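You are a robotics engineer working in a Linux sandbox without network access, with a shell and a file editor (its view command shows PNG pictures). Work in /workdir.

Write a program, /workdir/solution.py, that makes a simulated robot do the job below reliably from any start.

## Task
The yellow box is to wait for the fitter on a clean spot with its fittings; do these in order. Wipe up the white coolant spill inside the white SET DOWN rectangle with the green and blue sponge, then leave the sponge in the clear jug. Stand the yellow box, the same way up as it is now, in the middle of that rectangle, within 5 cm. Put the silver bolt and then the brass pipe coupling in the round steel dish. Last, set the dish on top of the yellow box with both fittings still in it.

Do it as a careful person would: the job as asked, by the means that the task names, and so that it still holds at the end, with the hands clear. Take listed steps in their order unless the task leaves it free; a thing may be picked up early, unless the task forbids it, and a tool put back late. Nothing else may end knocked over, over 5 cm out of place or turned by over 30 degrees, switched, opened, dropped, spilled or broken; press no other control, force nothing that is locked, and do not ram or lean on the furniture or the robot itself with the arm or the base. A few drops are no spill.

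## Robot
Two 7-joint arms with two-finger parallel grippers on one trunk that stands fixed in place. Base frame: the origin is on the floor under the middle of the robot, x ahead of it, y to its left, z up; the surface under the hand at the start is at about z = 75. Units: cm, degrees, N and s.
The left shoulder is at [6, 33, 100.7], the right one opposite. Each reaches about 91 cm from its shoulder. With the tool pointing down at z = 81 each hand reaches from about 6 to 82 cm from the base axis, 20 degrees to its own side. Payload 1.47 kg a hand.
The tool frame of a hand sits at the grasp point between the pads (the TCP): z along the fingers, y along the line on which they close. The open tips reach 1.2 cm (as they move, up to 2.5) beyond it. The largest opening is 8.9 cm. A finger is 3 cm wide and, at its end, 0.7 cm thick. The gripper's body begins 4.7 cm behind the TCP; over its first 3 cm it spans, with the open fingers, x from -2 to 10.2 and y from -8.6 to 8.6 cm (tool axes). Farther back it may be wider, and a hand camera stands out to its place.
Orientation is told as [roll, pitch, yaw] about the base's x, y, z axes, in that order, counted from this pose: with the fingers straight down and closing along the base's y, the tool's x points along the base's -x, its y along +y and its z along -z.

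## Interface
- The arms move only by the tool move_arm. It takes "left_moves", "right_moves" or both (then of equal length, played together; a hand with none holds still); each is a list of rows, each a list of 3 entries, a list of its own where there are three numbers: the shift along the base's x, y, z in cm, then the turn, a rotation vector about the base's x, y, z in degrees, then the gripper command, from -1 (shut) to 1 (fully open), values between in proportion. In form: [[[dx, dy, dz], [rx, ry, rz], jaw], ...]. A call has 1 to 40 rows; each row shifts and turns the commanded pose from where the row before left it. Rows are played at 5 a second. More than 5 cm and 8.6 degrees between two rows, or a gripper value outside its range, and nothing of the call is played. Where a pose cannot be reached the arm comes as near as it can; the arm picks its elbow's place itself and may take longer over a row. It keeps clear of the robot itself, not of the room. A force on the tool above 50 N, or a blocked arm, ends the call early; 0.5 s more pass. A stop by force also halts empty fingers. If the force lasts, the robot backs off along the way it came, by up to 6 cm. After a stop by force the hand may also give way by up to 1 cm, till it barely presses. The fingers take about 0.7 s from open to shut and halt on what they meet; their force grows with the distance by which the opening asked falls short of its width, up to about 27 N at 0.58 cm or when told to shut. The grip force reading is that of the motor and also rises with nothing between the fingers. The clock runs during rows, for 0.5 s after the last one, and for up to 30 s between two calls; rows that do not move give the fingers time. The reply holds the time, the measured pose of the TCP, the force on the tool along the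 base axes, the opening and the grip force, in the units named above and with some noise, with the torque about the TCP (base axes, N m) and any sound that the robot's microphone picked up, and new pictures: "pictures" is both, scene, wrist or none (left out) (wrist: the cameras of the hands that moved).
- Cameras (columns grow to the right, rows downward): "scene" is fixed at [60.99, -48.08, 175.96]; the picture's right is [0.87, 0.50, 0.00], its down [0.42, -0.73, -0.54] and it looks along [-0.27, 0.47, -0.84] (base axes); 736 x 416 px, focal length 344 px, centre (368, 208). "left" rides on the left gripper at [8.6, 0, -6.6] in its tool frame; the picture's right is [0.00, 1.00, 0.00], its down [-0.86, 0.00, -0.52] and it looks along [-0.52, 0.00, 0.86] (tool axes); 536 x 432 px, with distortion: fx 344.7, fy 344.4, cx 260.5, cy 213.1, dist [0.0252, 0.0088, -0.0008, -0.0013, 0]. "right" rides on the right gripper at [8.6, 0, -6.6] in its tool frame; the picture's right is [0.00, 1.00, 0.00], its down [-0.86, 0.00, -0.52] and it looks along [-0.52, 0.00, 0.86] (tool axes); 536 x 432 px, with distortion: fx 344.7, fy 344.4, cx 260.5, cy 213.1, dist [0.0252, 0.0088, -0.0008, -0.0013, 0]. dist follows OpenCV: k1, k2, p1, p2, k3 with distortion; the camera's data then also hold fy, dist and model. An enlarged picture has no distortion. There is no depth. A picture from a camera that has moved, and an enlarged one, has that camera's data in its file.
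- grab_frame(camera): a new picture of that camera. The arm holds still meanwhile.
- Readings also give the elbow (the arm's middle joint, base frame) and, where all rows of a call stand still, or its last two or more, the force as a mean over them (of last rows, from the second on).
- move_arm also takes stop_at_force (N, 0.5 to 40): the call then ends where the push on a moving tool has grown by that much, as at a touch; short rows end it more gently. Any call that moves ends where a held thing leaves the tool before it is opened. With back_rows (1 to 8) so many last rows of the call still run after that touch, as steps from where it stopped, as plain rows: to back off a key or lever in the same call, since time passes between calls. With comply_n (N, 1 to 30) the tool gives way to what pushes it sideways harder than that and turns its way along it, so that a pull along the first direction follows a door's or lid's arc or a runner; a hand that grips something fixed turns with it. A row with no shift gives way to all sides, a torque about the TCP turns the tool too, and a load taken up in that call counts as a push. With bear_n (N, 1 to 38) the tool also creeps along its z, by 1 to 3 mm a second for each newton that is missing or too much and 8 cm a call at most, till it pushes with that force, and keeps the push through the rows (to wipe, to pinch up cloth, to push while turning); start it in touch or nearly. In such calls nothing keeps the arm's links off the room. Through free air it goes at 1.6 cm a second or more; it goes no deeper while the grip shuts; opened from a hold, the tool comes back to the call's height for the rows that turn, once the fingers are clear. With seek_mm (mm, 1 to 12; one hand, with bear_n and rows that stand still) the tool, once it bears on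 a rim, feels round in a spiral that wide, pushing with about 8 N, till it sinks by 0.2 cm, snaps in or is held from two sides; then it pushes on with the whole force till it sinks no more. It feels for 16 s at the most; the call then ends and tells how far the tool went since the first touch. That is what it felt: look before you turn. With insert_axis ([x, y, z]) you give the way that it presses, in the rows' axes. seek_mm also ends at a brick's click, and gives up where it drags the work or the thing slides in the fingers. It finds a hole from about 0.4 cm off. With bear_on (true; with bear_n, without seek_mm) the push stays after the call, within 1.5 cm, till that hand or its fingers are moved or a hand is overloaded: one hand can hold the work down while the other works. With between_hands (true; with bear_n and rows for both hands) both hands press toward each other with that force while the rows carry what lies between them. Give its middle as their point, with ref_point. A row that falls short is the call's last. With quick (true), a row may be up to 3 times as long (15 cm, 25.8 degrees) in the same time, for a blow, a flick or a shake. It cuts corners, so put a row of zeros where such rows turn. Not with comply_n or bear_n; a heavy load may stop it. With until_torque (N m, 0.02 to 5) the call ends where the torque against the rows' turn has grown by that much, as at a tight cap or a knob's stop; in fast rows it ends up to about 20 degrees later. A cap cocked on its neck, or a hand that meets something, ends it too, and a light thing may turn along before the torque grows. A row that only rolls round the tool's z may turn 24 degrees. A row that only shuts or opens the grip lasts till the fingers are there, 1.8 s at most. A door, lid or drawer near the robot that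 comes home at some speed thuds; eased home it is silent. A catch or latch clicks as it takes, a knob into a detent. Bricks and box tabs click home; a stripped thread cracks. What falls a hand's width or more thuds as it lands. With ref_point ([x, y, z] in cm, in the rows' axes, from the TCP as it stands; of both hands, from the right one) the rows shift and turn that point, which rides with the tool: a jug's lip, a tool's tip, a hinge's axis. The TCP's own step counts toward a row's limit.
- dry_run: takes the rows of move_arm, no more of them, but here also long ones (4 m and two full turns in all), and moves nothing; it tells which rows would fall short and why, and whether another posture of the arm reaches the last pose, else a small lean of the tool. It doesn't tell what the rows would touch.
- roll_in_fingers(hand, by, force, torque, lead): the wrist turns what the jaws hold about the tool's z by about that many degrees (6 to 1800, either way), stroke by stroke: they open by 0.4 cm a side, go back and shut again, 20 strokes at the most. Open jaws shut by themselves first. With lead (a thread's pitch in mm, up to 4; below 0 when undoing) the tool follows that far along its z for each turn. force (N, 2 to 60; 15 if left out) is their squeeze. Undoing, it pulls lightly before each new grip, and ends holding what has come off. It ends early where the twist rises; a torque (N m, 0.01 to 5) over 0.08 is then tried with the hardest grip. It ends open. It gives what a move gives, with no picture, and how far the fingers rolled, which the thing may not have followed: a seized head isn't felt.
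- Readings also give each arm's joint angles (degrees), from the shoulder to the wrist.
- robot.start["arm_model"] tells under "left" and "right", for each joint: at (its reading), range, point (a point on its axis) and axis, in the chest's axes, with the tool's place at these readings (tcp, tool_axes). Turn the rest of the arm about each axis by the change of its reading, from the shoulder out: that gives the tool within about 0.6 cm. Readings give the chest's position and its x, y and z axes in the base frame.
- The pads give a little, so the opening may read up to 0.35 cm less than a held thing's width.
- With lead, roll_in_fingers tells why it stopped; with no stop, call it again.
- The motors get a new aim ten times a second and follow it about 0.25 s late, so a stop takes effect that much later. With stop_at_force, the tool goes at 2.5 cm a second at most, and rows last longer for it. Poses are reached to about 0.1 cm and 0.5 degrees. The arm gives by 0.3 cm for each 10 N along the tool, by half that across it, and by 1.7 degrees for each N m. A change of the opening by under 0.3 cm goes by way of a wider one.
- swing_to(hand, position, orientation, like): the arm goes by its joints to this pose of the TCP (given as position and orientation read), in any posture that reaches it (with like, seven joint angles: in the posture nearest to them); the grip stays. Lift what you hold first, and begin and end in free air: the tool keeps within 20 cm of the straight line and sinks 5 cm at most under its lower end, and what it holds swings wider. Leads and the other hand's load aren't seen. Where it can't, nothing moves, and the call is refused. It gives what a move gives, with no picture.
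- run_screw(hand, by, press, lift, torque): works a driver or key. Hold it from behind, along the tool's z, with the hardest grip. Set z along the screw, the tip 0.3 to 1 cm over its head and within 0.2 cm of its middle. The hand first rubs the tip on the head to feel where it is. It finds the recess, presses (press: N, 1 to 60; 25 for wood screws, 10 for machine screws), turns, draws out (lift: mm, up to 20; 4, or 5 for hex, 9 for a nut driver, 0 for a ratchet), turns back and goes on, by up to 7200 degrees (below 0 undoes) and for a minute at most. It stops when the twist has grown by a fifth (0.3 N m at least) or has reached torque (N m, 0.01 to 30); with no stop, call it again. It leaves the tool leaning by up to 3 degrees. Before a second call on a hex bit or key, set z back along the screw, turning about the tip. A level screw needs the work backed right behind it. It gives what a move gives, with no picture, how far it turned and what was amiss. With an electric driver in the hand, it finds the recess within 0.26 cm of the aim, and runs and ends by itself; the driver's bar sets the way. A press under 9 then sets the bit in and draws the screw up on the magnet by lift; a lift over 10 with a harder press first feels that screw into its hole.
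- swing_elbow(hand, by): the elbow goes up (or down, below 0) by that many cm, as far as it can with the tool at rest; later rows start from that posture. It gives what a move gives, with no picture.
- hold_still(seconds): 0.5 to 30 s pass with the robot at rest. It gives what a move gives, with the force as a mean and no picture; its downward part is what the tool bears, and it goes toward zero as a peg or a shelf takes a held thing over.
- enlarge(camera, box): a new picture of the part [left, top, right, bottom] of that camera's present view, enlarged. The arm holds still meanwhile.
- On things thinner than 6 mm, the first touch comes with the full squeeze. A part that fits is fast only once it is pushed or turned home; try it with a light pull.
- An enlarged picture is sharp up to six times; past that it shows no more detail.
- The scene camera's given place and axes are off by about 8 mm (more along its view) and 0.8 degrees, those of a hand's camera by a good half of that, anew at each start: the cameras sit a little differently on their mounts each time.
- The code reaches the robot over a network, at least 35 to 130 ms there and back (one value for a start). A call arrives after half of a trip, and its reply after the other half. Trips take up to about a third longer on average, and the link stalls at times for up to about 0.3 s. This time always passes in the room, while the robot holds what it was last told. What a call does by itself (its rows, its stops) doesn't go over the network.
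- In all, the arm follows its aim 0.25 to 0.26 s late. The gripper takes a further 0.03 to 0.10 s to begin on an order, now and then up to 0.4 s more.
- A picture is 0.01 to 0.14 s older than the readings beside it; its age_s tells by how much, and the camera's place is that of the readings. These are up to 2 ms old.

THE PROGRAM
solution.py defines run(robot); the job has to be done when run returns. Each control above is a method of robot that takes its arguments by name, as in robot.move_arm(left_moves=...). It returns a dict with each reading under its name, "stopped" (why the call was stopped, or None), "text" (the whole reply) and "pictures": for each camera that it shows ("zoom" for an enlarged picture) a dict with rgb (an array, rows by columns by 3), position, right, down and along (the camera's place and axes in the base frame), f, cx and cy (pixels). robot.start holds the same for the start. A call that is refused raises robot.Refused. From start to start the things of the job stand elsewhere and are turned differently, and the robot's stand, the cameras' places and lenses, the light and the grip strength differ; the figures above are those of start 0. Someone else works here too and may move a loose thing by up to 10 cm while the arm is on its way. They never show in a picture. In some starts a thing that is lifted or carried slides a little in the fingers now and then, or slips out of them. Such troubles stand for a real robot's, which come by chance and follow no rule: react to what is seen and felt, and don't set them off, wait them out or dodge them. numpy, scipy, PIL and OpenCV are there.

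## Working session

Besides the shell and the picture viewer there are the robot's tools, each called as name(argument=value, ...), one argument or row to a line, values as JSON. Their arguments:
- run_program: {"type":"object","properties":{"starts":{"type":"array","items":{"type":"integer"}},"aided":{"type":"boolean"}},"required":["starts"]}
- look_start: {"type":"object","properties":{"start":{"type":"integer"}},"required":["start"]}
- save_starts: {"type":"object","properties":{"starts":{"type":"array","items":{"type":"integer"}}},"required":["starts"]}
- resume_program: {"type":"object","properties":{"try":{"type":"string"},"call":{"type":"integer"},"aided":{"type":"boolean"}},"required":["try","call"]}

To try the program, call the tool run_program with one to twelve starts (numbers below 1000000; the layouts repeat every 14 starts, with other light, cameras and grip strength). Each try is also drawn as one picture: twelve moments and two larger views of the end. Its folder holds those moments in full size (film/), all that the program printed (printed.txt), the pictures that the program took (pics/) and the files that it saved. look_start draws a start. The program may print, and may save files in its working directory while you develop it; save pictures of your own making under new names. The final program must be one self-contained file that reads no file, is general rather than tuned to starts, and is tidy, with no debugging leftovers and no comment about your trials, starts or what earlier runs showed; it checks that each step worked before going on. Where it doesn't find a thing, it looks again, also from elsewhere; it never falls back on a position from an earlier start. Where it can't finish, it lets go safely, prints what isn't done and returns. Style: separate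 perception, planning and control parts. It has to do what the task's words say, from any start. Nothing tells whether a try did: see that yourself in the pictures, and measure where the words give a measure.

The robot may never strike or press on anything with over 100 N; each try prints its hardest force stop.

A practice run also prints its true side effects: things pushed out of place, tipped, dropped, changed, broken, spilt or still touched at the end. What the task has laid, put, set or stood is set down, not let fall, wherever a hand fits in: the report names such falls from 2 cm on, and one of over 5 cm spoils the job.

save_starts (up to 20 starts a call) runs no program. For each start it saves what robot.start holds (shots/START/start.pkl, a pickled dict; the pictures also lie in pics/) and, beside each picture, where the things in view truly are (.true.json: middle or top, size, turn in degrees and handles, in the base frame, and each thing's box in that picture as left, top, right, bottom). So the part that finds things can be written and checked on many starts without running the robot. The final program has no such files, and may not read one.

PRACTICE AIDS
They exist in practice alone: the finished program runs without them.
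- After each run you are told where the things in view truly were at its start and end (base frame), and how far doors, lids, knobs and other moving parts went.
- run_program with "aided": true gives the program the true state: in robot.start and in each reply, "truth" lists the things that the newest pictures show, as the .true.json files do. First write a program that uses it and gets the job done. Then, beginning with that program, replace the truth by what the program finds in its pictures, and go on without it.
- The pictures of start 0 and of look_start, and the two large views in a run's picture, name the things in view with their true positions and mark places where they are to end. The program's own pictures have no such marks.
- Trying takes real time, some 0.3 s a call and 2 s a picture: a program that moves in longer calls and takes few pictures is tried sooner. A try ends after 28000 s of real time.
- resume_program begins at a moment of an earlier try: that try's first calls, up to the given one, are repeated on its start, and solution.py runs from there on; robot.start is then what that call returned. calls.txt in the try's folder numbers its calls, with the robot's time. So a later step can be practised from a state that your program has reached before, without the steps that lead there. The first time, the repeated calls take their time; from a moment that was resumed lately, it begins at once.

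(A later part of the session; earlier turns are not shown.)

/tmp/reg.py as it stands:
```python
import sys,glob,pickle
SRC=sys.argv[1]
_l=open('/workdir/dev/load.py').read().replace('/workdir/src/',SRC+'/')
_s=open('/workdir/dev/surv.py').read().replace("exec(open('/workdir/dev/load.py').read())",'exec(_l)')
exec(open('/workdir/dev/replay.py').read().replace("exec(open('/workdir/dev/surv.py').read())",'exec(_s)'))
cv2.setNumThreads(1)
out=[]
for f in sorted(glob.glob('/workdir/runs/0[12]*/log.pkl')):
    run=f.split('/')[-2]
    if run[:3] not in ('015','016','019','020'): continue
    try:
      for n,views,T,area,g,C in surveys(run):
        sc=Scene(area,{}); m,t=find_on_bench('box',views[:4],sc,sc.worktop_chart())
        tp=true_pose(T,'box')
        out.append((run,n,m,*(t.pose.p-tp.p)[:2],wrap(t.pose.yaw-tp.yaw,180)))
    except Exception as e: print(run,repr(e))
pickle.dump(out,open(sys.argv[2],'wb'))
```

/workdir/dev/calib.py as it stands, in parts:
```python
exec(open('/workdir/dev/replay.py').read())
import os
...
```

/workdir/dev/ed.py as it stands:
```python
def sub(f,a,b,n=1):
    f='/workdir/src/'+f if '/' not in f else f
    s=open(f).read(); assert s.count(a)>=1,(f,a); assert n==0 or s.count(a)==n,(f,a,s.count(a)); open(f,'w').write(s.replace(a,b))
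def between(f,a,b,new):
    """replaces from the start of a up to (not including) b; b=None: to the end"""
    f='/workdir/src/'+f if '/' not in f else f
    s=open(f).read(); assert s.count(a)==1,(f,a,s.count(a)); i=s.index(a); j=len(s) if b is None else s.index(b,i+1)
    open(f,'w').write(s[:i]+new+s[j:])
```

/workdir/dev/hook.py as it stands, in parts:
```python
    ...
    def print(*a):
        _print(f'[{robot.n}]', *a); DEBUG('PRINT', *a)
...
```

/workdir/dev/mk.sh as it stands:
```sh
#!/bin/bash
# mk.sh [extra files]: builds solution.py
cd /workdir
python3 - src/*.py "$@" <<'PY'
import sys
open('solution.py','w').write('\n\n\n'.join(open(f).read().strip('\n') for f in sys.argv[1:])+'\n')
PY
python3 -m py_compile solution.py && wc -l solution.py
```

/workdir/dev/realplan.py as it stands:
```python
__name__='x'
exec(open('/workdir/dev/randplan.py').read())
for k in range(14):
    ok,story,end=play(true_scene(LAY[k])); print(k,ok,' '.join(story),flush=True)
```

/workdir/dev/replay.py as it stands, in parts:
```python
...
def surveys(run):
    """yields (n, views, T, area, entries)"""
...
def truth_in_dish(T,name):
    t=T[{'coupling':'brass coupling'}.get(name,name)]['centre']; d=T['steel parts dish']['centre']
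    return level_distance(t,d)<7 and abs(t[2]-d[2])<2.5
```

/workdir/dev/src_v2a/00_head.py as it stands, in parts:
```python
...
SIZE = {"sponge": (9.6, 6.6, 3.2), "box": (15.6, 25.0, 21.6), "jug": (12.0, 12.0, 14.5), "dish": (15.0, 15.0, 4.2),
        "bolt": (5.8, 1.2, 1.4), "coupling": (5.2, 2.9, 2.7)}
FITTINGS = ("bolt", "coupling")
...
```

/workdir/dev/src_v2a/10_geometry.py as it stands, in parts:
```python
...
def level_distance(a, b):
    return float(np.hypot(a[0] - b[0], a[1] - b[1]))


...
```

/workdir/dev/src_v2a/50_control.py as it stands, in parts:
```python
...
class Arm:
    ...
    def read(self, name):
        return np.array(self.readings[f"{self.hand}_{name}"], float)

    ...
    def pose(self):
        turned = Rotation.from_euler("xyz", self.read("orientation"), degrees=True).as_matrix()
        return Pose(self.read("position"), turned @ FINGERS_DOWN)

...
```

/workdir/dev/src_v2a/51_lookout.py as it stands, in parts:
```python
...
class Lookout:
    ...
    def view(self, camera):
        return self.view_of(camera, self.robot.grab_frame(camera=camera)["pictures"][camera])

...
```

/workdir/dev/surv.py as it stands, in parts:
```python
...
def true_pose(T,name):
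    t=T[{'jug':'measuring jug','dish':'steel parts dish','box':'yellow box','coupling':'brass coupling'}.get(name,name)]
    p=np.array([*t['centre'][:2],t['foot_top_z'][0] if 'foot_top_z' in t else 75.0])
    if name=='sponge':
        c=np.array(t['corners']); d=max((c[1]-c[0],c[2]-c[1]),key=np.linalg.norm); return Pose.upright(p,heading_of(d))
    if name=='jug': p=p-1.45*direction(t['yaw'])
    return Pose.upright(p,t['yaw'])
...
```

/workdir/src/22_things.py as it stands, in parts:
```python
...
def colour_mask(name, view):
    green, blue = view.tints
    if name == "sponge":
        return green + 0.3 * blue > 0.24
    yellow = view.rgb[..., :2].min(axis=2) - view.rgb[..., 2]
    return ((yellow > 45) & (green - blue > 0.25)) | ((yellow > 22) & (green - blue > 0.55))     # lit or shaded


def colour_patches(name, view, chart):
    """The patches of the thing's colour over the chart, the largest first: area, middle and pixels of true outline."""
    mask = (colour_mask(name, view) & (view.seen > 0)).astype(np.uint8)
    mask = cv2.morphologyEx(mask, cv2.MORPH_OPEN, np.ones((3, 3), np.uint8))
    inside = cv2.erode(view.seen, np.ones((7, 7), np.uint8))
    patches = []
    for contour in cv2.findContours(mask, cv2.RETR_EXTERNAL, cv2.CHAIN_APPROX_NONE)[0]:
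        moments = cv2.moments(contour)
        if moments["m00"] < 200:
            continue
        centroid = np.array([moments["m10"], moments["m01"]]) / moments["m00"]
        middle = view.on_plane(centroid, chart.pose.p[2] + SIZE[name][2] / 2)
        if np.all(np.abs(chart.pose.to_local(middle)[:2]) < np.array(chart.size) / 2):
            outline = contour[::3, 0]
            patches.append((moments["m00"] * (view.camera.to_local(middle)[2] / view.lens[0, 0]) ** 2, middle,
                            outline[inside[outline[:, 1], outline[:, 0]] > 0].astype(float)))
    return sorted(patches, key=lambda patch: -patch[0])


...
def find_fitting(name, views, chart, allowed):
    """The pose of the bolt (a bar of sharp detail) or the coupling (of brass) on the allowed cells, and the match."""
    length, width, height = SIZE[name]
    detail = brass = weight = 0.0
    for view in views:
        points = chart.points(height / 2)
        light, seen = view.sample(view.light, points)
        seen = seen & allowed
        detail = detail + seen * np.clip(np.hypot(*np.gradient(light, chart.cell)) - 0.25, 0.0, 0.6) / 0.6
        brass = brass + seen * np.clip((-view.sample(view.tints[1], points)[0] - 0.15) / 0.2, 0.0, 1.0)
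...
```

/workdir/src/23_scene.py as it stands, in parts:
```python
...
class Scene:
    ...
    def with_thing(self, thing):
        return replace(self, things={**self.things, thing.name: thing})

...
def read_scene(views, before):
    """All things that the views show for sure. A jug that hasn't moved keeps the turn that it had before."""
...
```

```bash
cd /workdir && python3 - <<'E'
exec(open('dev/ed.py').read())
sub('22_things.py','((yellow > 22) & (green - blue > 0.55))','((yellow > 30) & (green - blue > 0.65))')
E
rm -rf /tmp/srcg; cp -r src /tmp/srcg; python3 - <<'E'
exec(open('/workdir/dev/ed.py').read())
sub('/tmp/srcg/22_things.py','''    inside = cv2.erode(view.seen, np.ones((7, 7), np.uint8))
''','''    glare = np.all(view.rgb > (245, 245, 140), axis=2)
    inside = cv2.erode(view.seen, np.ones((7, 7), np.uint8)) * ~glare
''')
E
export OMP_NUM_THREADS=1; python3 /tmp/reg.py /tmp/srcg /tmp/g.pkl & python3 /tmp/reg.py /workdir/src /tmp/new.pkl; wait
python3 - <<'E'
import pickle,numpy as np
np.set_printoptions(precision=2,suppress=True,linewidth=170)
for k in('old','new','g'):
    L=pickle.load(open(f'/tmp/{k}.pkl','rb'))
    A=np.array([r[2:] for r in L]); print(k,len(A),'match',np.percentile(A[:,0],[0,1,5,25,50]),'err',np.percentile(np.hypot(A[:,1],A[:,2]),[50,90,99,100]),'yaw',np.percentile(abs(A[:,3]),[50,90,99,100]))
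    print([(r[0],r[1],round(r[2],2)) for r in sorted(L,key=lambda r:r[2])[:5]])
E
```

```text
old 318 match [0.5  0.61 0.65 0.84 0.88] err [0.14 0.24 0.35 1.43] yaw [0.25 0.64 0.91 0.98]
[('020_start73', 134, 0.5), ('020_start73', 96, 0.52), ('020_start76', 148, 0.58), ('015_start54', 29, 0.61), ('016_start68', 255, 0.62)]
new 318 match [0.61 0.64 0.68 0.84 0.88] err [0.15 0.24 0.35 0.36] yaw [0.29 0.74 0.99 1.2 ]
[('015_start54', 29, 0.61), ('015_start54', 91, 0.63), ('020_start84', 67, 0.64), ('015_start54', 204, 0.64), ('015_start54', 62, 0.65)]
g 318 match [0.64 0.67 0.69 0.87 0.88] err [0.15 0.24 0.35 0.36] yaw [0.29 0.74 0.99 1.2 ]
[('015_start54', 204, 0.64), ('015_start58', 199, 0.66), ('019_start210', 225, 0.67), ('019_start200', 236, 0.67), ('020_start76', 261, 0.67)]
```

```bash
cd /workdir && cp /tmp/srcg/22_things.py src/22_things.py && cat > dev/scenereg.py <<'E'
import sys
exec(open('/workdir/dev/replay.py').read())
cv2.setNumThreads(1)
for pre in sys.argv[1:]:
  for f in sorted(glob.glob(f'/workdir/runs/{pre}*/log.pkl')):
    run=f.split('/')[-2]; before=None; bad=[]; cnt=0
    for n,views,T,area,g,C in surveys(run):
        before=before or Scene(area,{})
        for nm in ('bolt','coupling'):
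            if nm in before.things and truth_in_dish(T,nm): before=before.with_thing(replace(before[nm],stowed=True))
        if 'dish' in before.things and T['steel parts dish']['centre'][2]>90: before=before.with_thing(replace(before['dish'],stowed=True))
        sc=read_scene(views[:4] if len(views)<8 else views[:10],before); cnt+=1
        for nm in SIZE:
            if nm not in sc.things: bad.append((n,len(views),nm,'missing')); continue
            d=level_distance(sc[nm].pose.p,true_pose(T,nm).p) if nm!='sponge' else level_distance(sc[nm].pose.p,T['sponge']['centre'])
            if d>(3.0 if nm=='sponge' and sc[nm].stowed else 1.0): bad.append((n,len(views),nm,round(d,1)))
        before=sc
    print(run,cnt,bad,flush=True)
E
export OMP_NUM_THREADS=1; timeout 570 python3 dev/scenereg.py 020 019 > /tmp/r1.txt 2>&1 & timeout 570 python3 dev/scenereg.py 016 > /tmp/r2.txt 2>&1; wait; cat /tmp/r1.txt /tmp/r2.txt
```

```text
020_start73 12 []
020_start75 11 []
020_start76 10 []
020_start77 9 []
020_start80 12 []
020_start84 10 []
019_start200 9 [(154, 4, 'bolt', 2.5), (179, 4, 'bolt', 2.8), (208, 4, 'bolt', 2.8)]
019_start206 10 []
019_start210 9 []
019_start214 7 []
019_start217 9 []
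019_start220 9 []
016_start59 7 []
016_start60 9 [(157, 4, 'bolt', 2.4), (186, 4, 'bolt', 1.3)]
016_start61 9 []
016_start62 9 []
016_start63 8 []
016_start64 8 []
016_start65 8 []
016_start66 9 []
016_start67 7 []
016_start68 10 [(198, 4, 'bolt', 2.8)]
016_start69 7 []
016_start70 8 [(210, 4, 'coupling', 1.4)]
```

```bash
cd /workdir && cat > /tmp/c.py <<'E'
exec(open('/workdir/dev/replay.py').read())
for run,ns in (('019_start200',(154,179,208)),('016_start60',(157,186)),('016_start68',(198,)),('016_start70',(210,))):
    for n,views,T,area,g,C in surveys(run):
        if n in ns:
            sc=read_scene(views[:4],Scene(area,{}))
            print(run,n,[(nm,truth_in_dish(T,nm),sc.things.get(nm) and sc[nm].stowed,T[{'coupling':'brass coupling'}.get(nm,nm)]['centre'],sc.things.get(nm) and sc[nm].pose.p.round(1)) for nm in FITTINGS])
E
export OMP_NUM_THREADS=1; python3 /tmp/c.py & (time timeout 500 python3 dev/realplan.py) 2>&1 | cut -c1-220; wait; cat dev/randplan.py | head -60
```

```text
019_start200 154 [('bolt', True, None, [38.9, -43.1, 77.3], None), ('coupling', False, False, [34.0, 6.9, 76.4], array([34.3,  6.9, 75. ]))]
019_start200 179 [('bolt', True, None, [38.9, -43.1, 77.3], None), ('coupling', False, False, [36.2, -34.2, 76.3], array([ 36.2, -34.4,  75. ]))]
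019_start200 208 [('bolt', True, None, [38.9, -43.1, 77.3], None), ('coupling', True, True, [43.9, -44.2, 77.7], array([ 43.9, -44.4,  76.4]))]
016_start60 157 [('bolt', True, None, [38.9, -42.8, 77.3], None), ('coupling', False, False, [34.0, 6.9, 76.4], array([34.4,  6.7, 75. ]))]
016_start60 186 [('bolt', True, None, [38.9, -42.8, 77.3], None), ('coupling', True, True, [43.8, -43.3, 77.8], array([ 44. , -43.3,  76.4]))]
016_start68 198 [('bolt', True, None, [34.2, -42.0, 77.3], None), ('coupling', False, False, [40.3, -9.6, 76.4], array([40.3, -9.6, 75. ]))]
016_start70 210 [('bolt', True, True, [60.6, 10.0, 98.9], array([60.7, 10.2, 98. ])), ('coupling', True, True, [65.1, 7.7, 99.4], array([65.1,  6.3, 98. ]))]
0 True move-coupling:r wipe-sponge:l put-sponge:l put-box:r put-bolt:l put-coupling:r put-dish:r
1 True wipe-sponge:l put-sponge:r move-coupling:r put-box:r put-bolt:r put-coupling:r put-dish:r
2 True wipe-sponge:l put-sponge:l put-box:r put-bolt:r put-coupling:r put-dish:r
3 True wipe-sponge:l put-sponge:r put-box:r put-bolt:r put-coupling:r put-dish:r
4 True wipe-sponge:l put-sponge:l put-box:r put-bolt:r put-coupling:r put-dish:r
5 True drag-sponge:r wipe-sponge:l put-sponge:l put-box:r put-bolt:r put-coupling:r put-dish:r(room1.0)
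6 True wipe-sponge:l put-sponge:l move-coupling:l put-box:r put-bolt:r put-coupling:r put-dish:r
7 True move-bolt:r wipe-sponge:r put-sponge:r put-box:r put-bolt:r put-coupling:r put-dish:r
8 True wipe-sponge:l put-sponge:l move-bolt:r put-box:r put-bolt:r put-coupling:r put-dish:r
9 True wipe-sponge:l put-sponge:l(room0.8) move-coupling:r put-box:r put-bolt:r put-coupling:r put-dish:r
10 True move-bolt:r drag-sponge:r wipe-sponge:l put-sponge:l put-box:l put-bolt:r put-coupling:l put-dish:r
11 True wipe-sponge:l put-sponge:l put-box:r put-bolt:r put-coupling:r put-dish:r
12 True drag-sponge:r wipe-sponge:l put-sponge:l put-box:r put-bolt:r put-coupling:r put-dish:r
13 True wipe-sponge:l put-sponge:l put-box:r put-bolt:r put-coupling:r put-dish:r

real	0m47.465s
user	0m46.993s
sys	0m0.151s
import os
os.environ['OMP_NUM_THREADS']=os.environ['OPENBLAS_NUM_THREADS']='1'
exec(open('/workdir/dev/surv.py').read())
cv2.setNumThreads(1)
from types import SimpleNamespace
RANGES={'box':None,'jug':((-30,-17),(-8,27)),'dish':((-30,-21),(-62,-31)),'sponge':((-17,4),(-32,12)),'bolt':((-33,-6),(-42,2)),'coupling':((-33,-6),(-35,2))}
def gap(a,b): return min(min(x.distance(y.surface()).min(),y.distance(x.surface()).min()) for x in a.bodies for y in b.bodies)
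def layout(seed):
    g=np.random.default_rng(seed)
    area=Pose.upright((g.choice([56,61,66]),g.choice([12,17,22]),BENCH_Z))
    wet=area.to_world([[x,y,0] for x in (-5.5,0,4.8) for y in (-6,-2,2.5)])
    things={}
    for n,r in RANGES.items():
        while True:
            if n=='box': xy,yaw=((-4,g.uniform(-49.5,-42)) if g.random()<.85 else (g.uniform(-4,3),g.uniform(-46,-36))),0.0
            else: xy,yaw=(g.uniform(*r[0]),g.uniform(*r[1])),g.uniform(-180,180)
            t=Thing(n,area@Pose.upright((*xy,0),yaw),SIZE[n])
            least={'dish':3.0,'jug':4.0}
            if all(gap(t,o)>max(1.8,least.get(n,0),least.get(m,0)) for m,o in things.items()) and t.bodies[0].distance(wet).min()>1.5 and (n!='jug' or np.hypot(*xy)>23.5): break
        things[n]=t
    return Scene(area,things)
def outcome(err,r,sc):
    th=sc[err.name]; grip=r.grasp.pose.inverse()@th.pose; P=Planner(MODELS,r.hand,sc)
    c=r.way_in.straight(r.grasp.pose.raised(r.grasp.lift),loaded_shape(th,grip,r.grasp.squeeze),P.around(err.name,th.stowed and HOLDERS[err.name]))
    if err.strokes: c=P.strokes(err,c,grip,r.grasp.squeeze)[-1]
    d=P.delivery(err,c.onward(),grip,r.grasp.squeeze); new=d.place.pose@grip
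    if err.holder=='jug': t=Thing('sponge',sc['jug'].pose,(2.,2.,9.6),True)
    else: t=replace(th,pose=Pose.upright(new.p if err.holder else (*new.p[:2],BENCH_Z),new.yaw),stowed=bool(err.holder))
    return sc.with_thing(t),d
def shove(sc,name,g):
    t=sc[name]
    for _ in range(50):
        n=replace(t,pose=t.pose.shifted(g.uniform(5,10)*direction(g.uniform(0,360))))
        if sc.on_worktop(n.pose.p,2.5) and all(gap(n,o)>1.5 for m,o in sc.things.items() if m!=name): return sc.with_thing(n)
    return sc
def play(sc,g=None):
    job=Job.__new__(Job); job.lookout=SimpleNamespace(models=MODELS); job.failed_grasps=[]; job.wipes=0
    job.spill=sc.area.to_world([[x,y,0] for x in (-5.5,0,4.8) for y in (-6,-2,2.5)])
    story=[]; tries=dict.fromkeys(STEPS,0)
    while True:
        undone=[s for s in STEPS if not job.is_done(s,sc)]
        if not undone: return True,story,sc
        step=undone[0]
        if tries[step]==MOST_TRIES: story.append(f'LOOP:{step}'); return False,story,sc
        tries[step]+=1; t0=time.process_time()
        errands=job.errands_for(step,sc)
        plans=((e,plan_errand(e,sc,MODELS,[])) for e in errands)
        plan=roomiest((p for p in plans if p[1]),lambda p:p[1].way_in.room,1.0,most=len(errands))
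        t=time.process_time()-t0
        if plan is None: story.append(f'NONE:{step}({t:.0f}s)'); return False,story,sc
        e,r=plan
        if g and e.name in FITTINGS and g.random()<0.3:
            sc=shove(sc,e.name,g); story.append('SHOVED'); continue
        sc,d=outcome(e,r,sc)
        kind='wipe' if e.strokes else 'drag' if e.drags else 'put' if e.holder or e.name=='box' else 'move'
        story.append(f"{kind}-{e.name}:{r.hand[0]}"+(f"(room{min(r.way_in.room,d.room):.1f})" if min(r.way_in.room,d.room)<1 else '')+(f"({t:.0f}s)" if t>8 else ''))
        if e.strokes: job.wipes+=1; job.spill=()
def show(sc): return f"{sc.area.p[:2]} "+' '.join(f"{n}({t.pose.p[0]-sc.area.p[0]:.0f},{t.pose.p[1]-sc.area.p[1]:.0f},{t.pose.yaw:.0f})" for n,t in sc.things.items())
if __name__=='__main__':
    seeds=range(*map(int,sys.argv[1].split(':'))) if ':' in sys.argv[1] else map(int,sys.argv[1:])
```

```bash
cd /workdir && (SHOVE=1 timeout 540 python3 dev/randplan.py 2000:2070 > /tmp/p1.txt 2>&1 & SHOVE=1 timeout 540 python3 dev/randplan.py 2070:2140 > /tmp/p2.txt 2>&1; wait); cat /tmp/p1.txt /tmp/p2.txt | wc -l; cat /tmp/p1.txt /tmp/p2.txt | grep -v True | cut -c1-300 | head -20; dev/mk.sh; awk 'length>120' solution.py | wc -l; python3 -m pyflakes solution.py 2>&1 | head; python3 - <<'E'
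import ast,re
s=open('/workdir/solution.py').read(); t=ast.parse(s)
names=[n.name for n in ast.walk(t) if isinstance(n,(ast.FunctionDef,ast.ClassDef))]+[x.id for n in t.body if isinstance(n,ast.Assign) for x in n.targets if isinstance(x,ast.Name)]
print([n for n in names if len(re.findall(r'\b'+n+r'\b',s))<2])
E
```

```text
140
2000 ok   wipe-sponge:l put-sponge:l(room0.9) put-box:l put-bolt:r SHOVED put-coupling:r put-dish:r(room0.9) 
2001 ok   move-bolt:r wipe-sponge:l put-sponge:l put-box:r put-bolt:l put-coupling:r put-dish:r 
2002 ok   wipe-sponge:l put-sponge:l put-box:r SHOVED put-bolt:r put-coupling:r put-dish:r 
2003 ok   wipe-sponge:l put-sponge:l put-box:r put-bolt:r SHOVED put-coupling:r put-dish:r 
2004 ok   move-bolt:r wipe-sponge:l put-sponge:l put-box:r put-bolt:l put-coupling:r put-dish:r 
2005 ok   move-coupling:l drag-sponge:r wipe-sponge:l put-sponge:l(room0.8) put-box:r put-bolt:r put-coupling:l put-dish:r 
2006 ok   move-coupling:l wipe-sponge:l put-sponge:l(room0.7) put-box:l put-bolt:r SHOVED put-coupling:l put-dish:r 
2007 ok   move-bolt:l wipe-sponge:l put-sponge:l move-coupling:r put-box:r put-bolt:l SHOVED put-coupling:r put-dish:r 
2008 ok   SHOVED move-bolt:l wipe-sponge:l put-sponge:l(room0.9) put-box:r put-bolt:l SHOVED put-coupling:l put-dish:r 
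2009 ok   SHOVED SHOVED SHOVED SHOVED move-coupling:l wipe-sponge:l put-sponge:l put-box:r SHOVED move-bolt:r put-bolt:r put-coupling:r put-dish:r 
2010 ok   wipe-sponge:l put-sponge:l move-coupling:l put-box:r SHOVED put-bolt:l put-coupling:l put-dish:r 
2011 ok   wipe-sponge:l put-sponge:l put-box:r SHOVED move-bolt:l put-bolt:l put-coupling:l put-dish:r 
2012 ok   wipe-sponge:l put-sponge:l put-box:r SHOVED put-bolt:r put-coupling:r put-dish:r 
2013 ok   move-coupling:r wipe-sponge:l put-sponge:l put-box:r put-bolt:r SHOVED put-coupling:r put-dish:r 
2014 ok   wipe-sponge:l put-sponge:l put-box:r put-bolt:r SHOVED SHOVED put-coupling:r put-dish:r 
2015 ok   move-coupling:l wipe-sponge:l put-sponge:l(room0.8) put-box:r put-bolt:r SHOVED put-coupling:r put-dish:r 
2016 ok   wipe-sponge:l put-sponge:l put-box:l put-bolt:r put-coupling:l put-dish:r 
2017 ok   wipe-sponge:l put-sponge:l move-bolt:l put-box:r SHOVED SHOVED put-bolt:r SHOVED put-coupling:r put-dish:r 
2018 ok   wipe-sponge:l put-sponge:l put-box:r SHOVED put-bolt:l SHOVED put-coupling:r put-dish:r 
2019 ok   wipe-sponge:l put-sponge:l move-bolt:l put-box:r put-bolt:r put-coupling:l(room0.8) put-dish:r 
1919 solution.py
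0
python3.13: No module named pyflakes
['__matmul__', '__getitem__']
```

```bash
cd /workdir && cat /tmp/p1.txt /tmp/p2.txt | grep -v ' ok ' | cut -c1-400; cp solution.py dev/solution_clean_v2.py; md5sum solution.py
```

```text
df1bac17e3f8e009f5c95b1cd54b0fda  solution.py
```

run_program(
  starts=[224,225,226,227,228,229,230,231,232,233,234,235],
)

```text
start 224: the program ran to its end; ended at 510 s after 216 calls; force stops 0; side effects: none; picture: runs/021_start224/film.png
truly, at the start (base frame, cm): sponge middle [48.2, 9.2, 76.6]; measuring jug middle [44.0, 39.7, 82.2], turned 76.0 degrees; yellow box middle [57.0, -31.4, 85.8], turned 0.0 degrees; fixture table set-down area top [61.0, 12.0, 75.0], turned 180.0 degrees; bolt middle [35.6, 12.3, 75.9], turned -127.0 degrees; steel parts dish middle [32.4, -25.1, 77.1], turned 119.0 degrees; brass coupling middle [51.2, -6.2, 76.4], turned -65.0 degrees
truly, at the end (base frame, cm): sponge middle [43.7, 38.3, 80.1]; measuring jug middle [44.0, 39.6, 82.2], turned 77.0 degrees; yellow box middle [61.1, 11.9, 85.8], turned -8.0 degrees; bolt middle [58.7, 12.6, 98.9], turned -126.0 degrees; steel parts dish middle [61.7, 11.1, 98.7], turned 121.0 degrees; brass coupling middle [63.3, 10.4, 99.4], turned -106.0 degrees
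truly, parts that move: outer green start button slides from 0 (shut) to 4 (open) mm: -0 at the start, -0 to -0 on the way, -0 at the end; blue reset button slides from 0 (shut) to 4 (open) mm: -0 at the start, -0 to -0 on the way, -0 at the end; red emergency stop slides from 0 (shut) to 8 (open) mm: 0 at the start, 0 to 0 on the way, 0 at the end; power switch turns from 0 (shut) to 90 (open) degrees: 90 at the start, 90 to 90 on the way, 90 at the end
Setback: the coupling isn't in the hand.
The job is done.

start 225: the program ran to its end; ended at 553 s after 242 calls; force stops 0; side effects: none; picture: runs/021_start225/film.png
truly, at the start (base frame, cm): sponge middle [69.2, -11.1, 76.6]; measuring jug middle [36.9, 11.7, 82.2], turned -91.0 degrees; yellow box middle [62.0, -36.8, 85.8], turned 0.0 degrees; fixture table set-down area top [66.0, 12.0, 75.0], turned 180.0 degrees; bolt middle [42.9, -18.5, 75.9], turned -61.0 degrees; steel parts dish middle [37.8, -36.7, 77.1], turned 120.0 degrees; brass coupling middle [52.5, -17.3, 76.4], turned -149.0 degrees
truly, at the end (base frame, cm): sponge middle [37.0, 13.9, 80.1]; measuring jug middle [36.9, 11.7, 82.2], turned -91.0 degrees; yellow box middle [66.3, 12.2, 85.8], turned -7.0 degrees; bolt middle [67.5, 8.6, 98.9], turned 3.0 degrees; steel parts dish middle [66.9, 11.6, 98.7], turned -177.0 degrees; brass coupling middle [68.3, 12.9, 99.4], turned -39.0 degrees
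truly, parts that move: outer green start button slides from 0 (shut) to 4 (open) mm: -0 at the start, -0 to -0 on the way, -0 at the end; blue reset button slides from 0 (shut) to 4 (open) mm: -0 at the start, -0 to -0 on the way, -0 at the end; red emergency stop slides from 0 (shut) to 8 (open) mm: 0 at the start, 0 to 0 on the way, 0 at the end; power switch turns from 0 (shut) to 90 (open) degrees: 90 at the start, 90 to 90 on the way, 90 at the end
Setback: the coupling isn't in the hand.
The job is done.

start 226: the program ran to its end; ended at 499 s after 216 calls; force stops 0; side effects: none; picture: runs/021_start226/film.png
truly, at the start (base frame, cm): sponge middle [52.2, 27.3, 76.6]; measuring jug middle [37.2, 16.8, 82.2], turned 88.0 degrees; yellow box middle [62.0, -25.7, 85.8], turned 0.0 degrees; fixture table set-down area top [66.0, 22.0, 75.0], turned 180.0 degrees; bolt middle [38.6, -7.7, 75.9], turned 178.0 degrees; steel parts dish middle [40.4, -29.3, 77.1], turned 54.0 degrees; brass coupling middle [48.5, -7.9, 76.4], turned 98.0 degrees
truly, at the end (base frame, cm): sponge middle [37.1, 15.3, 80.1]; measuring jug middle [37.1, 16.9, 82.2], turned 88.0 degrees; yellow box middle [66.0, 22.1, 85.8], turned -7.0 degrees; bolt middle [69.1, 23.0, 98.9], turned 102.0 degrees; steel parts dish middle [66.5, 21.3, 98.7], turned -25.0 degrees; brass coupling middle [65.0, 20.6, 99.4], turned -41.0 degrees
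truly, parts that move: outer green start button slides from 0 (shut) to 4 (open) mm: -0 at the start, -0 to -0 on the way, -0 at the end; blue reset button slides from 0 (shut) to 4 (open) mm: -0 at the start, -0 to -0 on the way, -0 at the end; red emergency stop slides from 0 (shut) to 8 (open) mm: 0 at the start, 0 to 0 on the way, 0 at the end; power switch turns from 0 (shut) to 90 (open) degrees: 90 at the start, 90 to 90 on the way, 90 at the end
Setback: the coupling isn't in the hand.
The job is done.

start 227: the program ran to its end; ended at 429 s after 191 calls; force stops 0; side effects: none; picture: runs/021_start227/film.png
truly, at the start (base frame, cm): sponge middle [50.3, 3.7, 76.6]; measuring jug middle [41.8, 24.0, 82.2], turned 132.0 degrees; yellow box middle [62.0, -32.8, 85.8], turned 0.0 degrees; fixture table set-down area top [66.0, 12.0, 75.0], turned 180.0 degrees; bolt middle [45.9, -13.3, 75.9], turned 125.0 degrees; steel parts dish middle [38.3, -28.3, 77.1], turned -116.0 degrees; brass coupling middle [35.6, 4.9, 76.4], turned 143.0 degrees
truly, at the end (base frame, cm): sponge middle [42.9, 22.7, 80.1]; measuring jug middle [41.8, 23.9, 82.2], turned 132.0 degrees; yellow box middle [66.1, 12.2, 85.8], turned 1.0 degrees; bolt middle [63.9, 13.1, 98.9], turned 65.0 degrees; steel parts dish middle [66.7, 11.6, 98.7], turned -176.0 degrees; brass coupling middle [68.1, 11.1, 99.4], turned 69.0 degrees
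truly, parts that move: outer green start button slides from 0 (shut) to 4 (open) mm: -0 at the start, -0 to -0 on the way, -0 at the end; blue reset button slides from 0 (shut) to 4 (open) mm: -0 at the start, -0 to -0 on the way, -0 at the end; red emergency stop slides from 0 (shut) to 8 (open) mm: 0 at the start, 0 to 0 on the way, 0 at the end; power switch turns from 0 (shut) to 90 (open) degrees: 90 at the start, 90 to 90 on the way, 90 at the end
The job is done.

start 228: the program ran to its end; ended at 442 s after 191 calls; force stops 0; side effects: none; picture: runs/021_start228/film.png
truly, at the start (base frame, cm): sponge middle [56.8, -7.7, 76.6]; measuring jug middle [41.8, 33.4, 82.2], turned -111.0 degrees; yellow box middle [62.0, -31.6, 85.8], turned 0.0 degrees; fixture table set-down area top [66.0, 17.0, 75.0], turned -180.0 degrees; bolt middle [34.9, -3.2, 75.9], turned -116.0 degrees; steel parts dish middle [42.0, -44.1, 77.1], turned 105.0 degrees; brass coupling middle [34.0, 6.9, 76.4], turned 5.0 degrees
truly, at the end (base frame, cm): sponge middle [42.2, 34.9, 80.1]; measuring jug middle [41.7, 33.6, 82.2], turned -110.0 degrees; yellow box middle [66.1, 17.3, 85.8], turned 0.0 degrees; bolt middle [64.5, 14.5, 98.9], turned -59.0 degrees; steel parts dish middle [66.7, 17.0, 98.7], turned 164.0 degrees; brass coupling middle [67.2, 18.6, 99.4], turned 3.0 degrees
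truly, parts that move: outer green start button slides from 0 (shut) to 4 (open) mm: -0 at the start, -0 to -0 on the way, -0 at the end; blue reset button slides from 0 (shut) to 4 (open) mm: -0 at the start, -0 to -0 on the way, -0 at the end; red emergency stop slides from 0 (shut) to 8 (open) mm: 0 at the start, 0 to 0 on the way, 0 at the end
The job is done.

start 229: the program ran to its end; ended at 499 s after 213 calls; force stops 0; side effects: none; picture: runs/021_start229/film.png
truly, at the start (base frame, cm): sponge middle [56.4, -9.0, 76.6]; measuring jug middle [31.2, 19.0, 82.2], turned -103.0 degrees; yellow box middle [57.0, -27.2, 85.8], turned 0.0 degrees; fixture table set-down area top [61.0, 22.0, 75.0], turned 180.0 degrees; bolt middle [28.5, -7.7, 75.9], turned 27.0 degrees; steel parts dish middle [31.7, -23.8, 77.1], turned 90.0 degrees; brass coupling middle [46.9, -6.1, 76.4], turned 84.0 degrees
truly, at the end (base frame, cm): sponge middle [31.6, 20.4, 80.1]; measuring jug middle [31.2, 18.9, 82.2], turned -103.0 degrees; yellow box middle [60.9, 21.9, 85.8], turned -8.0 degrees; bolt middle [60.7, 24.0, 98.9], turned 14.0 degrees; steel parts dish middle [61.6, 21.0, 98.7], turned 90.0 degrees; brass coupling middle [63.2, 19.7, 99.4], turned 53.0 degrees
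truly, parts that move: outer green start button slides from 0 (shut) to 4 (open) mm: -0 at the start, -0 to -0 on the way, -0 at the end; blue reset button slides from 0 (shut) to 4 (open) mm: -0 at the start, -0 to -0 on the way, -0 at the end; red emergency stop slides from 0 (shut) to 8 (open) mm: 0 at the start, 0 to 0 on the way, 0 at the end
The job is done.

start 230: the program ran to its end; ended at 505 s after 218 calls; force stops 0; side effects: none; picture: runs/021_start230/film.png
truly, at the start (base frame, cm): sponge middle [52.0, -6.1, 76.6]; measuring jug middle [43.0, 36.9, 82.2], turned 159.0 degrees; yellow box middle [57.0, -36.0, 85.8], turned 0.0 degrees; fixture table set-down area top [61.0, 12.0, 75.0], turned -180.0 degrees; bolt middle [42.9, -12.5, 75.9], turned -98.0 degrees; steel parts dish middle [33.1, -38.2, 77.1], turned -78.0 degrees; brass coupling middle [54.2, -15.3, 76.4], turned 16.0 degrees
truly, at the end (base frame, cm): sponge middle [44.3, 36.3, 80.1]; measuring jug middle [43.0, 36.9, 82.2], turned 159.0 degrees; yellow box middle [61.3, 12.1, 85.8], turned 1.0 degrees; bolt middle [61.3, 8.3, 98.9], turned -18.0 degrees; steel parts dish middle [62.1, 11.5, 98.7], turned 2.0 degrees; brass coupling middle [63.5, 12.8, 99.4], turned 141.0 degrees
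truly, parts that move: outer green start button slides from 0 (shut) to 4 (open) mm: -0 at the start, -0 to -0 on the way, -0 at the end; blue reset button slides from 0 (shut) to 4 (open) mm: -0 at the start, -0 to -0 on the way, -0 at the end; red emergency stop slides from 0 (shut) to 8 (open) mm: 0 at the start, 0 to 0 on the way, 0 at the end; power switch turns from 0 (shut) to 90 (open) degrees: 90 at the start, 90 to 90 on the way, 90 at the end; pressure knob turns from 0 (shut) to 240 (open) degrees: 150 at the start, 150 to 150 on the way, 150 at the end; inner green start button slides from 0 (shut) to 4 (open) mm: -0 at the start, -0 to -0 on the way, -0 at the end
The job is done.

start 231: the program ran to its end; ended at 555 s after 242 calls; force stops 0; side effects: none; picture: runs/021_start231/film.png
truly, at the start (base frame, cm): sponge middle [59.3, -2.5, 76.6]; measuring jug middle [30.0, 14.3, 82.2], turned -15.0 degrees; yellow box middle [52.0, -35.4, 85.8], turned 0.0 degrees; fixture table set-down area top [56.0, 12.0, 75.0], turned 180.0 degrees; bolt middle [48.1, -9.8, 75.9], turned 41.0 degrees; steel parts dish middle [32.3, -34.9, 77.1], turned -147.0 degrees; brass coupling middle [30.5, -20.1, 76.4], turned -3.0 degrees
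truly, at the end (base frame, cm): sponge middle [29.4, 15.0, 80.1]; measuring jug middle [30.0, 14.3, 82.2], turned -15.0 degrees; yellow box middle [56.3, 12.3, 85.8], turned 8.0 degrees; bolt middle [59.9, 13.1, 98.9], turned 113.0 degrees; steel parts dish middle [56.9, 11.9, 98.7], turned -88.0 degrees; brass coupling middle [56.0, 10.2, 99.4], turned -36.0 degrees
truly, parts that move: outer green start button slides from 0 (shut) to 4 (open) mm: -0 at the start, -0 to -0 on the way, -0 at the end; blue reset button slides from 0 (shut) to 4 (open) mm: -0 at the start, -0 to -0 on the way, -0 at the end; red emergency stop slides from 0 (shut) to 8 (open) mm: 0 at the start, 0 to 0 on the way, 0 at the end; power switch turns from 0 (shut) to 90 (open) degrees: 90 at the start, 90 to 90 on the way, 90 at the end
Setback: the bolt isn't in the hand.
The job is done.

start 232: the program ran to its end; ended at 570 s after 240 calls; force stops 0; side effects: none; picture: runs/021_start232/film.png
truly, at the start (base frame, cm): sponge middle [58.5, 27.3, 76.6]; measuring jug middle [39.2, 38.5, 82.2], turned 135.0 degrees; yellow box middle [62.0, -28.7, 85.8], turned 0.0 degrees; fixture table set-down area top [66.0, 17.0, 75.0], turned 180.0 degrees; bolt middle [58.3, -10.1, 75.9], turned 57.0 degrees; steel parts dish middle [43.5, -33.2, 77.1], turned 88.0 degrees; brass coupling middle [36.8, -11.5, 76.4], turned 117.0 degrees
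truly, at the end (base frame, cm): sponge middle [40.2, 37.1, 80.1]; measuring jug middle [39.2, 38.4, 82.2], turned 135.0 degrees; yellow box middle [66.0, 17.1, 85.8], turned 0.0 degrees; bolt middle [64.5, 18.7, 98.7], turned 39.0 degrees; steel parts dish middle [66.5, 16.6, 98.7], turned 88.0 degrees; brass coupling middle [68.1, 15.7, 99.4], turned 71.0 degrees
truly, parts that move: outer green start button slides from 0 (shut) to 4 (open) mm: -0 at the start, -0 to -0 on the way, -0 at the end; blue reset button slides from 0 (shut) to 4 (open) mm: -0 at the start, -0 to -0 on the way, -0 at the end; red emergency stop slides from 0 (shut) to 8 (open) mm: 0 at the start, 0 to 0 on the way, 0 at the end
Setback: the bolt isn't in the hand.
Setback: the right arm stopped: stopped in row 3 (right hand): the held thing left the tool; the commanded pose is now the measured one.
The job is done.

start 233: the program ran to its end; ended at 570 s after 243 calls; force stops 0; side effects: none; picture: runs/021_start233/film.png
truly, at the start (base frame, cm): sponge middle [63.0, -0.6, 76.6]; measuring jug middle [38.3, 31.9, 82.2], turned 155.0 degrees; yellow box middle [62.0, -32.2, 85.8], turned 0.0 degrees; fixture table set-down area top [66.0, 17.0, 75.0], turned 180.0 degrees; bolt middle [49.4, -24.3, 75.9], turned 12.0 degrees; steel parts dish middle [37.3, -40.0, 77.1], turned -1.0 degrees; brass coupling middle [52.2, -0.7, 76.4], turned 113.0 degrees
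truly, at the end (base frame, cm): sponge middle [39.5, 31.3, 80.1]; measuring jug middle [38.2, 31.9, 82.2], turned 155.0 degrees; yellow box middle [65.9, 17.2, 85.8], turned 0.0 degrees; bolt middle [64.0, 18.4, 98.9], turned 72.0 degrees; steel parts dish middle [66.4, 16.8, 98.7], turned 55.0 degrees; brass coupling middle [68.5, 17.3, 99.4], turned 108.0 degrees
truly, parts that move: outer green start button slides from 0 (shut) to 4 (open) mm: -0 at the start, -0 to -0 on the way, -0 at the end; blue reset button slides from 0 (shut) to 4 (open) mm: -0 at the start, -0 to -0 on the way, -0 at the end; red emergency stop slides from 0 (shut) to 8 (open) mm: 0 at the start, 0 to 0 on the way, 0 at the end; power switch turns from 0 (shut) to 90 (open) degrees: 90 at the start, 90 to 90 on the way, 90 at the end
Setback: the coupling isn't in the hand.
The job is done.

start 234: the program ran to its end; ended at 590 s after 265 calls; force stops 0; side effects: none; picture: runs/021_start234/film.png
truly, at the start (base frame, cm): sponge middle [57.9, -4.5, 76.6]; measuring jug middle [29.8, 25.0, 82.2], turned 57.0 degrees; yellow box middle [52.0, -23.2, 85.8], turned 0.0 degrees; fixture table set-down area top [56.0, 22.0, 75.0], turned -180.0 degrees; bolt middle [48.2, 1.6, 75.9], turned 147.0 degrees; steel parts dish middle [29.4, -9.7, 77.1], turned -141.0 degrees; brass coupling middle [35.9, 8.9, 76.4], turned -39.0 degrees
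truly, at the end (base frame, cm): sponge middle [28.7, 23.7, 80.1]; measuring jug middle [29.6, 25.0, 82.2], turned 57.0 degrees; yellow box middle [55.8, 22.5, 85.8], turned 0.0 degrees; bolt middle [54.3, 24.5, 98.5], turned -144.0 degrees; steel parts dish middle [56.2, 21.9, 98.7], turned -122.0 degrees; brass coupling middle [57.2, 20.5, 99.4], turned 26.0 degrees
truly, parts that move: outer green start button slides from 0 (shut) to 4 (open) mm: -0 at the start, -0 to -0 on the way, -0 at the end; blue reset button slides from 0 (shut) to 4 (open) mm: -0 at the start, -0 to -0 on the way, -0 at the end; red emergency stop slides from 0 (shut) to 8 (open) mm: 0 at the start, 0 to 0 on the way, 0 at the end
Setback: the right arm stopped: stopped in row 13 (right hand): the held thing left the tool; the commanded pose is now the measured one.
Setback: the box isn't in the hand.
The job is done.

start 235: the program ran to its end; ended at 442 s after 191 calls; force stops 0; side effects: none; picture: runs/021_start235/film.png
truly, at the start (base frame, cm): sponge middle [61.3, 1.9, 76.6]; measuring jug middle [32.4, 25.4, 82.2], turned 28.0 degrees; yellow box middle [62.7, -20.5, 85.8], turned 0.0 degrees; fixture table set-down area top [61.0, 17.0, 75.0], turned 180.0 degrees; bolt middle [39.5, -9.4, 75.9], turned 60.0 degrees; steel parts dish middle [37.7, -38.4, 77.1], turned -144.0 degrees; brass coupling middle [44.3, 7.5, 76.4], turned -34.0 degrees
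truly, at the end (base frame, cm): sponge middle [31.0, 24.8, 80.1]; measuring jug middle [32.2, 25.4, 82.2], turned 28.0 degrees; yellow box middle [61.0, 17.2, 85.8], turned 0.0 degrees; bolt middle [58.8, 18.3, 98.9], turned 55.0 degrees; steel parts dish middle [61.6, 16.7, 98.7], turned -148.0 degrees; brass coupling middle [63.1, 16.7, 99.4], turned -83.0 degrees
truly, parts that move: outer green start button slides from 0 (shut) to 4 (open) mm: -0 at the start, -0 to -0 on the way, -0 at the end; blue reset button slides from 0 (shut) to 4 (open) mm: -0 at the start, -0 to -0 on the way, -0 at the end; red emergency stop slides from 0 (shut) to 8 (open) mm: 0 at the start, 0 to 0 on the way, 0 at the end; power switch turns from 0 (shut) to 90 (open) degrees: 90 at the start, 90 to 90 on the way, 90 at the end
The job is done.
```

```bash
cd /workdir && python3 dev/spillsheet.py 021; cat dev/why.py | head -40; python3 dev/why.py 021_start224 021_start225 021_start226 021_start231 021_start232 021_start233 021_start234 2>&1 | cut -c1-260 | head -80
```

```text
import re,sys
for f in sys.argv[1:]:
    L=open(f'/workdir/runs/{f}/trace.txt').read().split('\n'); start=0; last=None
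    for i,l in enumerate(L):
        if l.startswith('   # errand'): start=i
        if 'PRINT Setback' in l and 'to be seen' not in l and l!=last:
            last=l; hand=L[start].split()[4][0]; o=[]
            for m in L[start+1:i]:
                g=re.search(rf' {hand} p\[(\S+),(\S+),(\S+)\] o\S+ F\[\S+,\S+,(\S+)\] T\S+ gap(\S+) g(\S+)',m)
                if g and 'swing' not in m and (float(g[6])>2 or 'STOP' in m or 'force' in m): o.append(f"{m.split()[0]}{'H' if 'hold' in m else ''}{'!' if 'STOP' in m else ''}:z{float(g[3]):.0f}/w{-float(g[4]):.0f}/{g[5]}")
                t=re.search(r'TRUTH (?:\w+ )*?(\w+) \[(.*)\] -> \[(.*)\] yaw \S+ tilt (\S+)',m)
                if t and t[1] in l+L[start]:
                    a,b=eval(t[2]),eval(t[3]); o.append(f"<{t[1]} d{((a[0]-b[0])**2+(a[1]-b[1])**2)**.5:.0f} z{b[2]} t{t[4]}>")
            print(f[4:],l[19:60],'|',' '.join(o[:16]))
Traceback (most recent call last):
  File "/workdir/dev/why.py", line 3, in <module>
    L=open(f'/workdir/runs/{f}/trace.txt').read().split('\n'); start=0; last=None
      ~~~~^^^^^^^^^^^^^^^^^^^^^^^^^^^^^^^^
FileNotFoundError: [Errno 2] No such file or directory: '/workdir/runs/021_start224/trace.txt'
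```

View /workdir/v/spill.png

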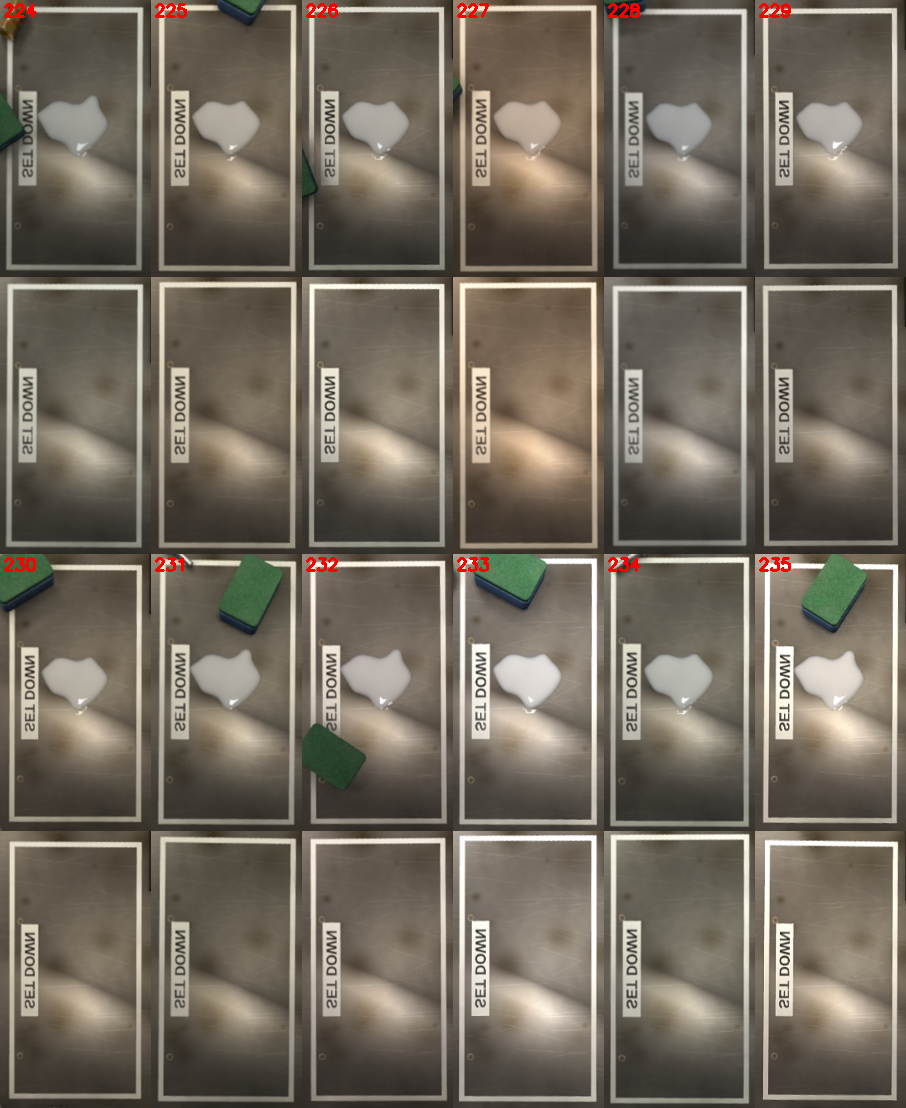

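```bash
cd /workdir && head -5 runs/021_start234/calls.txt | cut -c1-250; grep -n -i 'left the tool\|thud\|stopp' runs/021_start234/calls.txt runs/021_start232/calls.txt | cut -c1-260 | head -30; ls runs/021_start234/pics | grep png | tr '\n' ' '; echo; ls runs/021_start232/pics | grep png | tr '\n' ' '
```

```text
1 2.8 s swing_to
2 4.9 s swing_to
3 7.0 s swing_to
4 7.1 s grab_frame
5 10.6 s swing_to
000_left.png 000_right.png 000_scene.png 005_left.png 007_left.png 011_right.png 014_right.png 018_left.png 020_scene.png 024_right.png 039_left.png 042_left.png 045_right.png 048_right.png 050_scene.png 054_right.png 067_left.png 069_left.png 073_right.png 075_right.png 078_scene.png 082_left.png 107_left.png 109_left.png 113_right.png 115_right.png 117_scene.png 120_left.png 131_left.png 140_left.png 142_left.png 145_right.png 148_right.png 150_scene.png 153_scene.png 156_scene.png 170_left.png 172_left.png 176_right.png 178_right.png 180_scene.png 183_scene.png 186_scene.png 199_left.png 201_left.png 204_right.png 206_right.png 208_scene.png 211_right.png 221_right.png 229_left.png 232_left.png 235_right.png 237_right.png 239_scene.png 242_left.png 252_left.png 260_left.png 262_left.png 265_right.png 268_right.png 270_scene.png 273_right.png 283_scene.png 290_left.png 292_left.png 295_right.png 297_right.png 299_scene.png 
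000_left.png 000_right.png 000_scene.png 005_left.png 007_left.png 011_right.png 014_right.png 018_left.png 020_scene.png 024_left.png 051_left.png 054_left.png 057_right.png 060_right.png 062_scene.png 066_left.png 077_left.png 087_left.png 089_left.png 093_right.png 095_right.png 097_scene.png 101_right.png 115_left.png 117_left.png 120_right.png 123_right.png 125_scene.png 128_right.png 143_left.png 145_left.png 149_right.png 151_right.png 153_scene.png 156_scene.png 159_scene.png 172_left.png 174_left.png 177_right.png 180_right.png 182_scene.png 185_right.png 195_right.png 204_left.png 206_left.png 209_right.png 211_right.png 213_scene.png 216_right.png 226_right.png 235_left.png 237_left.png 240_right.png 242_right.png 244_scene.png 247_right.png 257_scene.png 264_left.png 266_left.png 269_right.png 272_right.png 274_scene.png 
```

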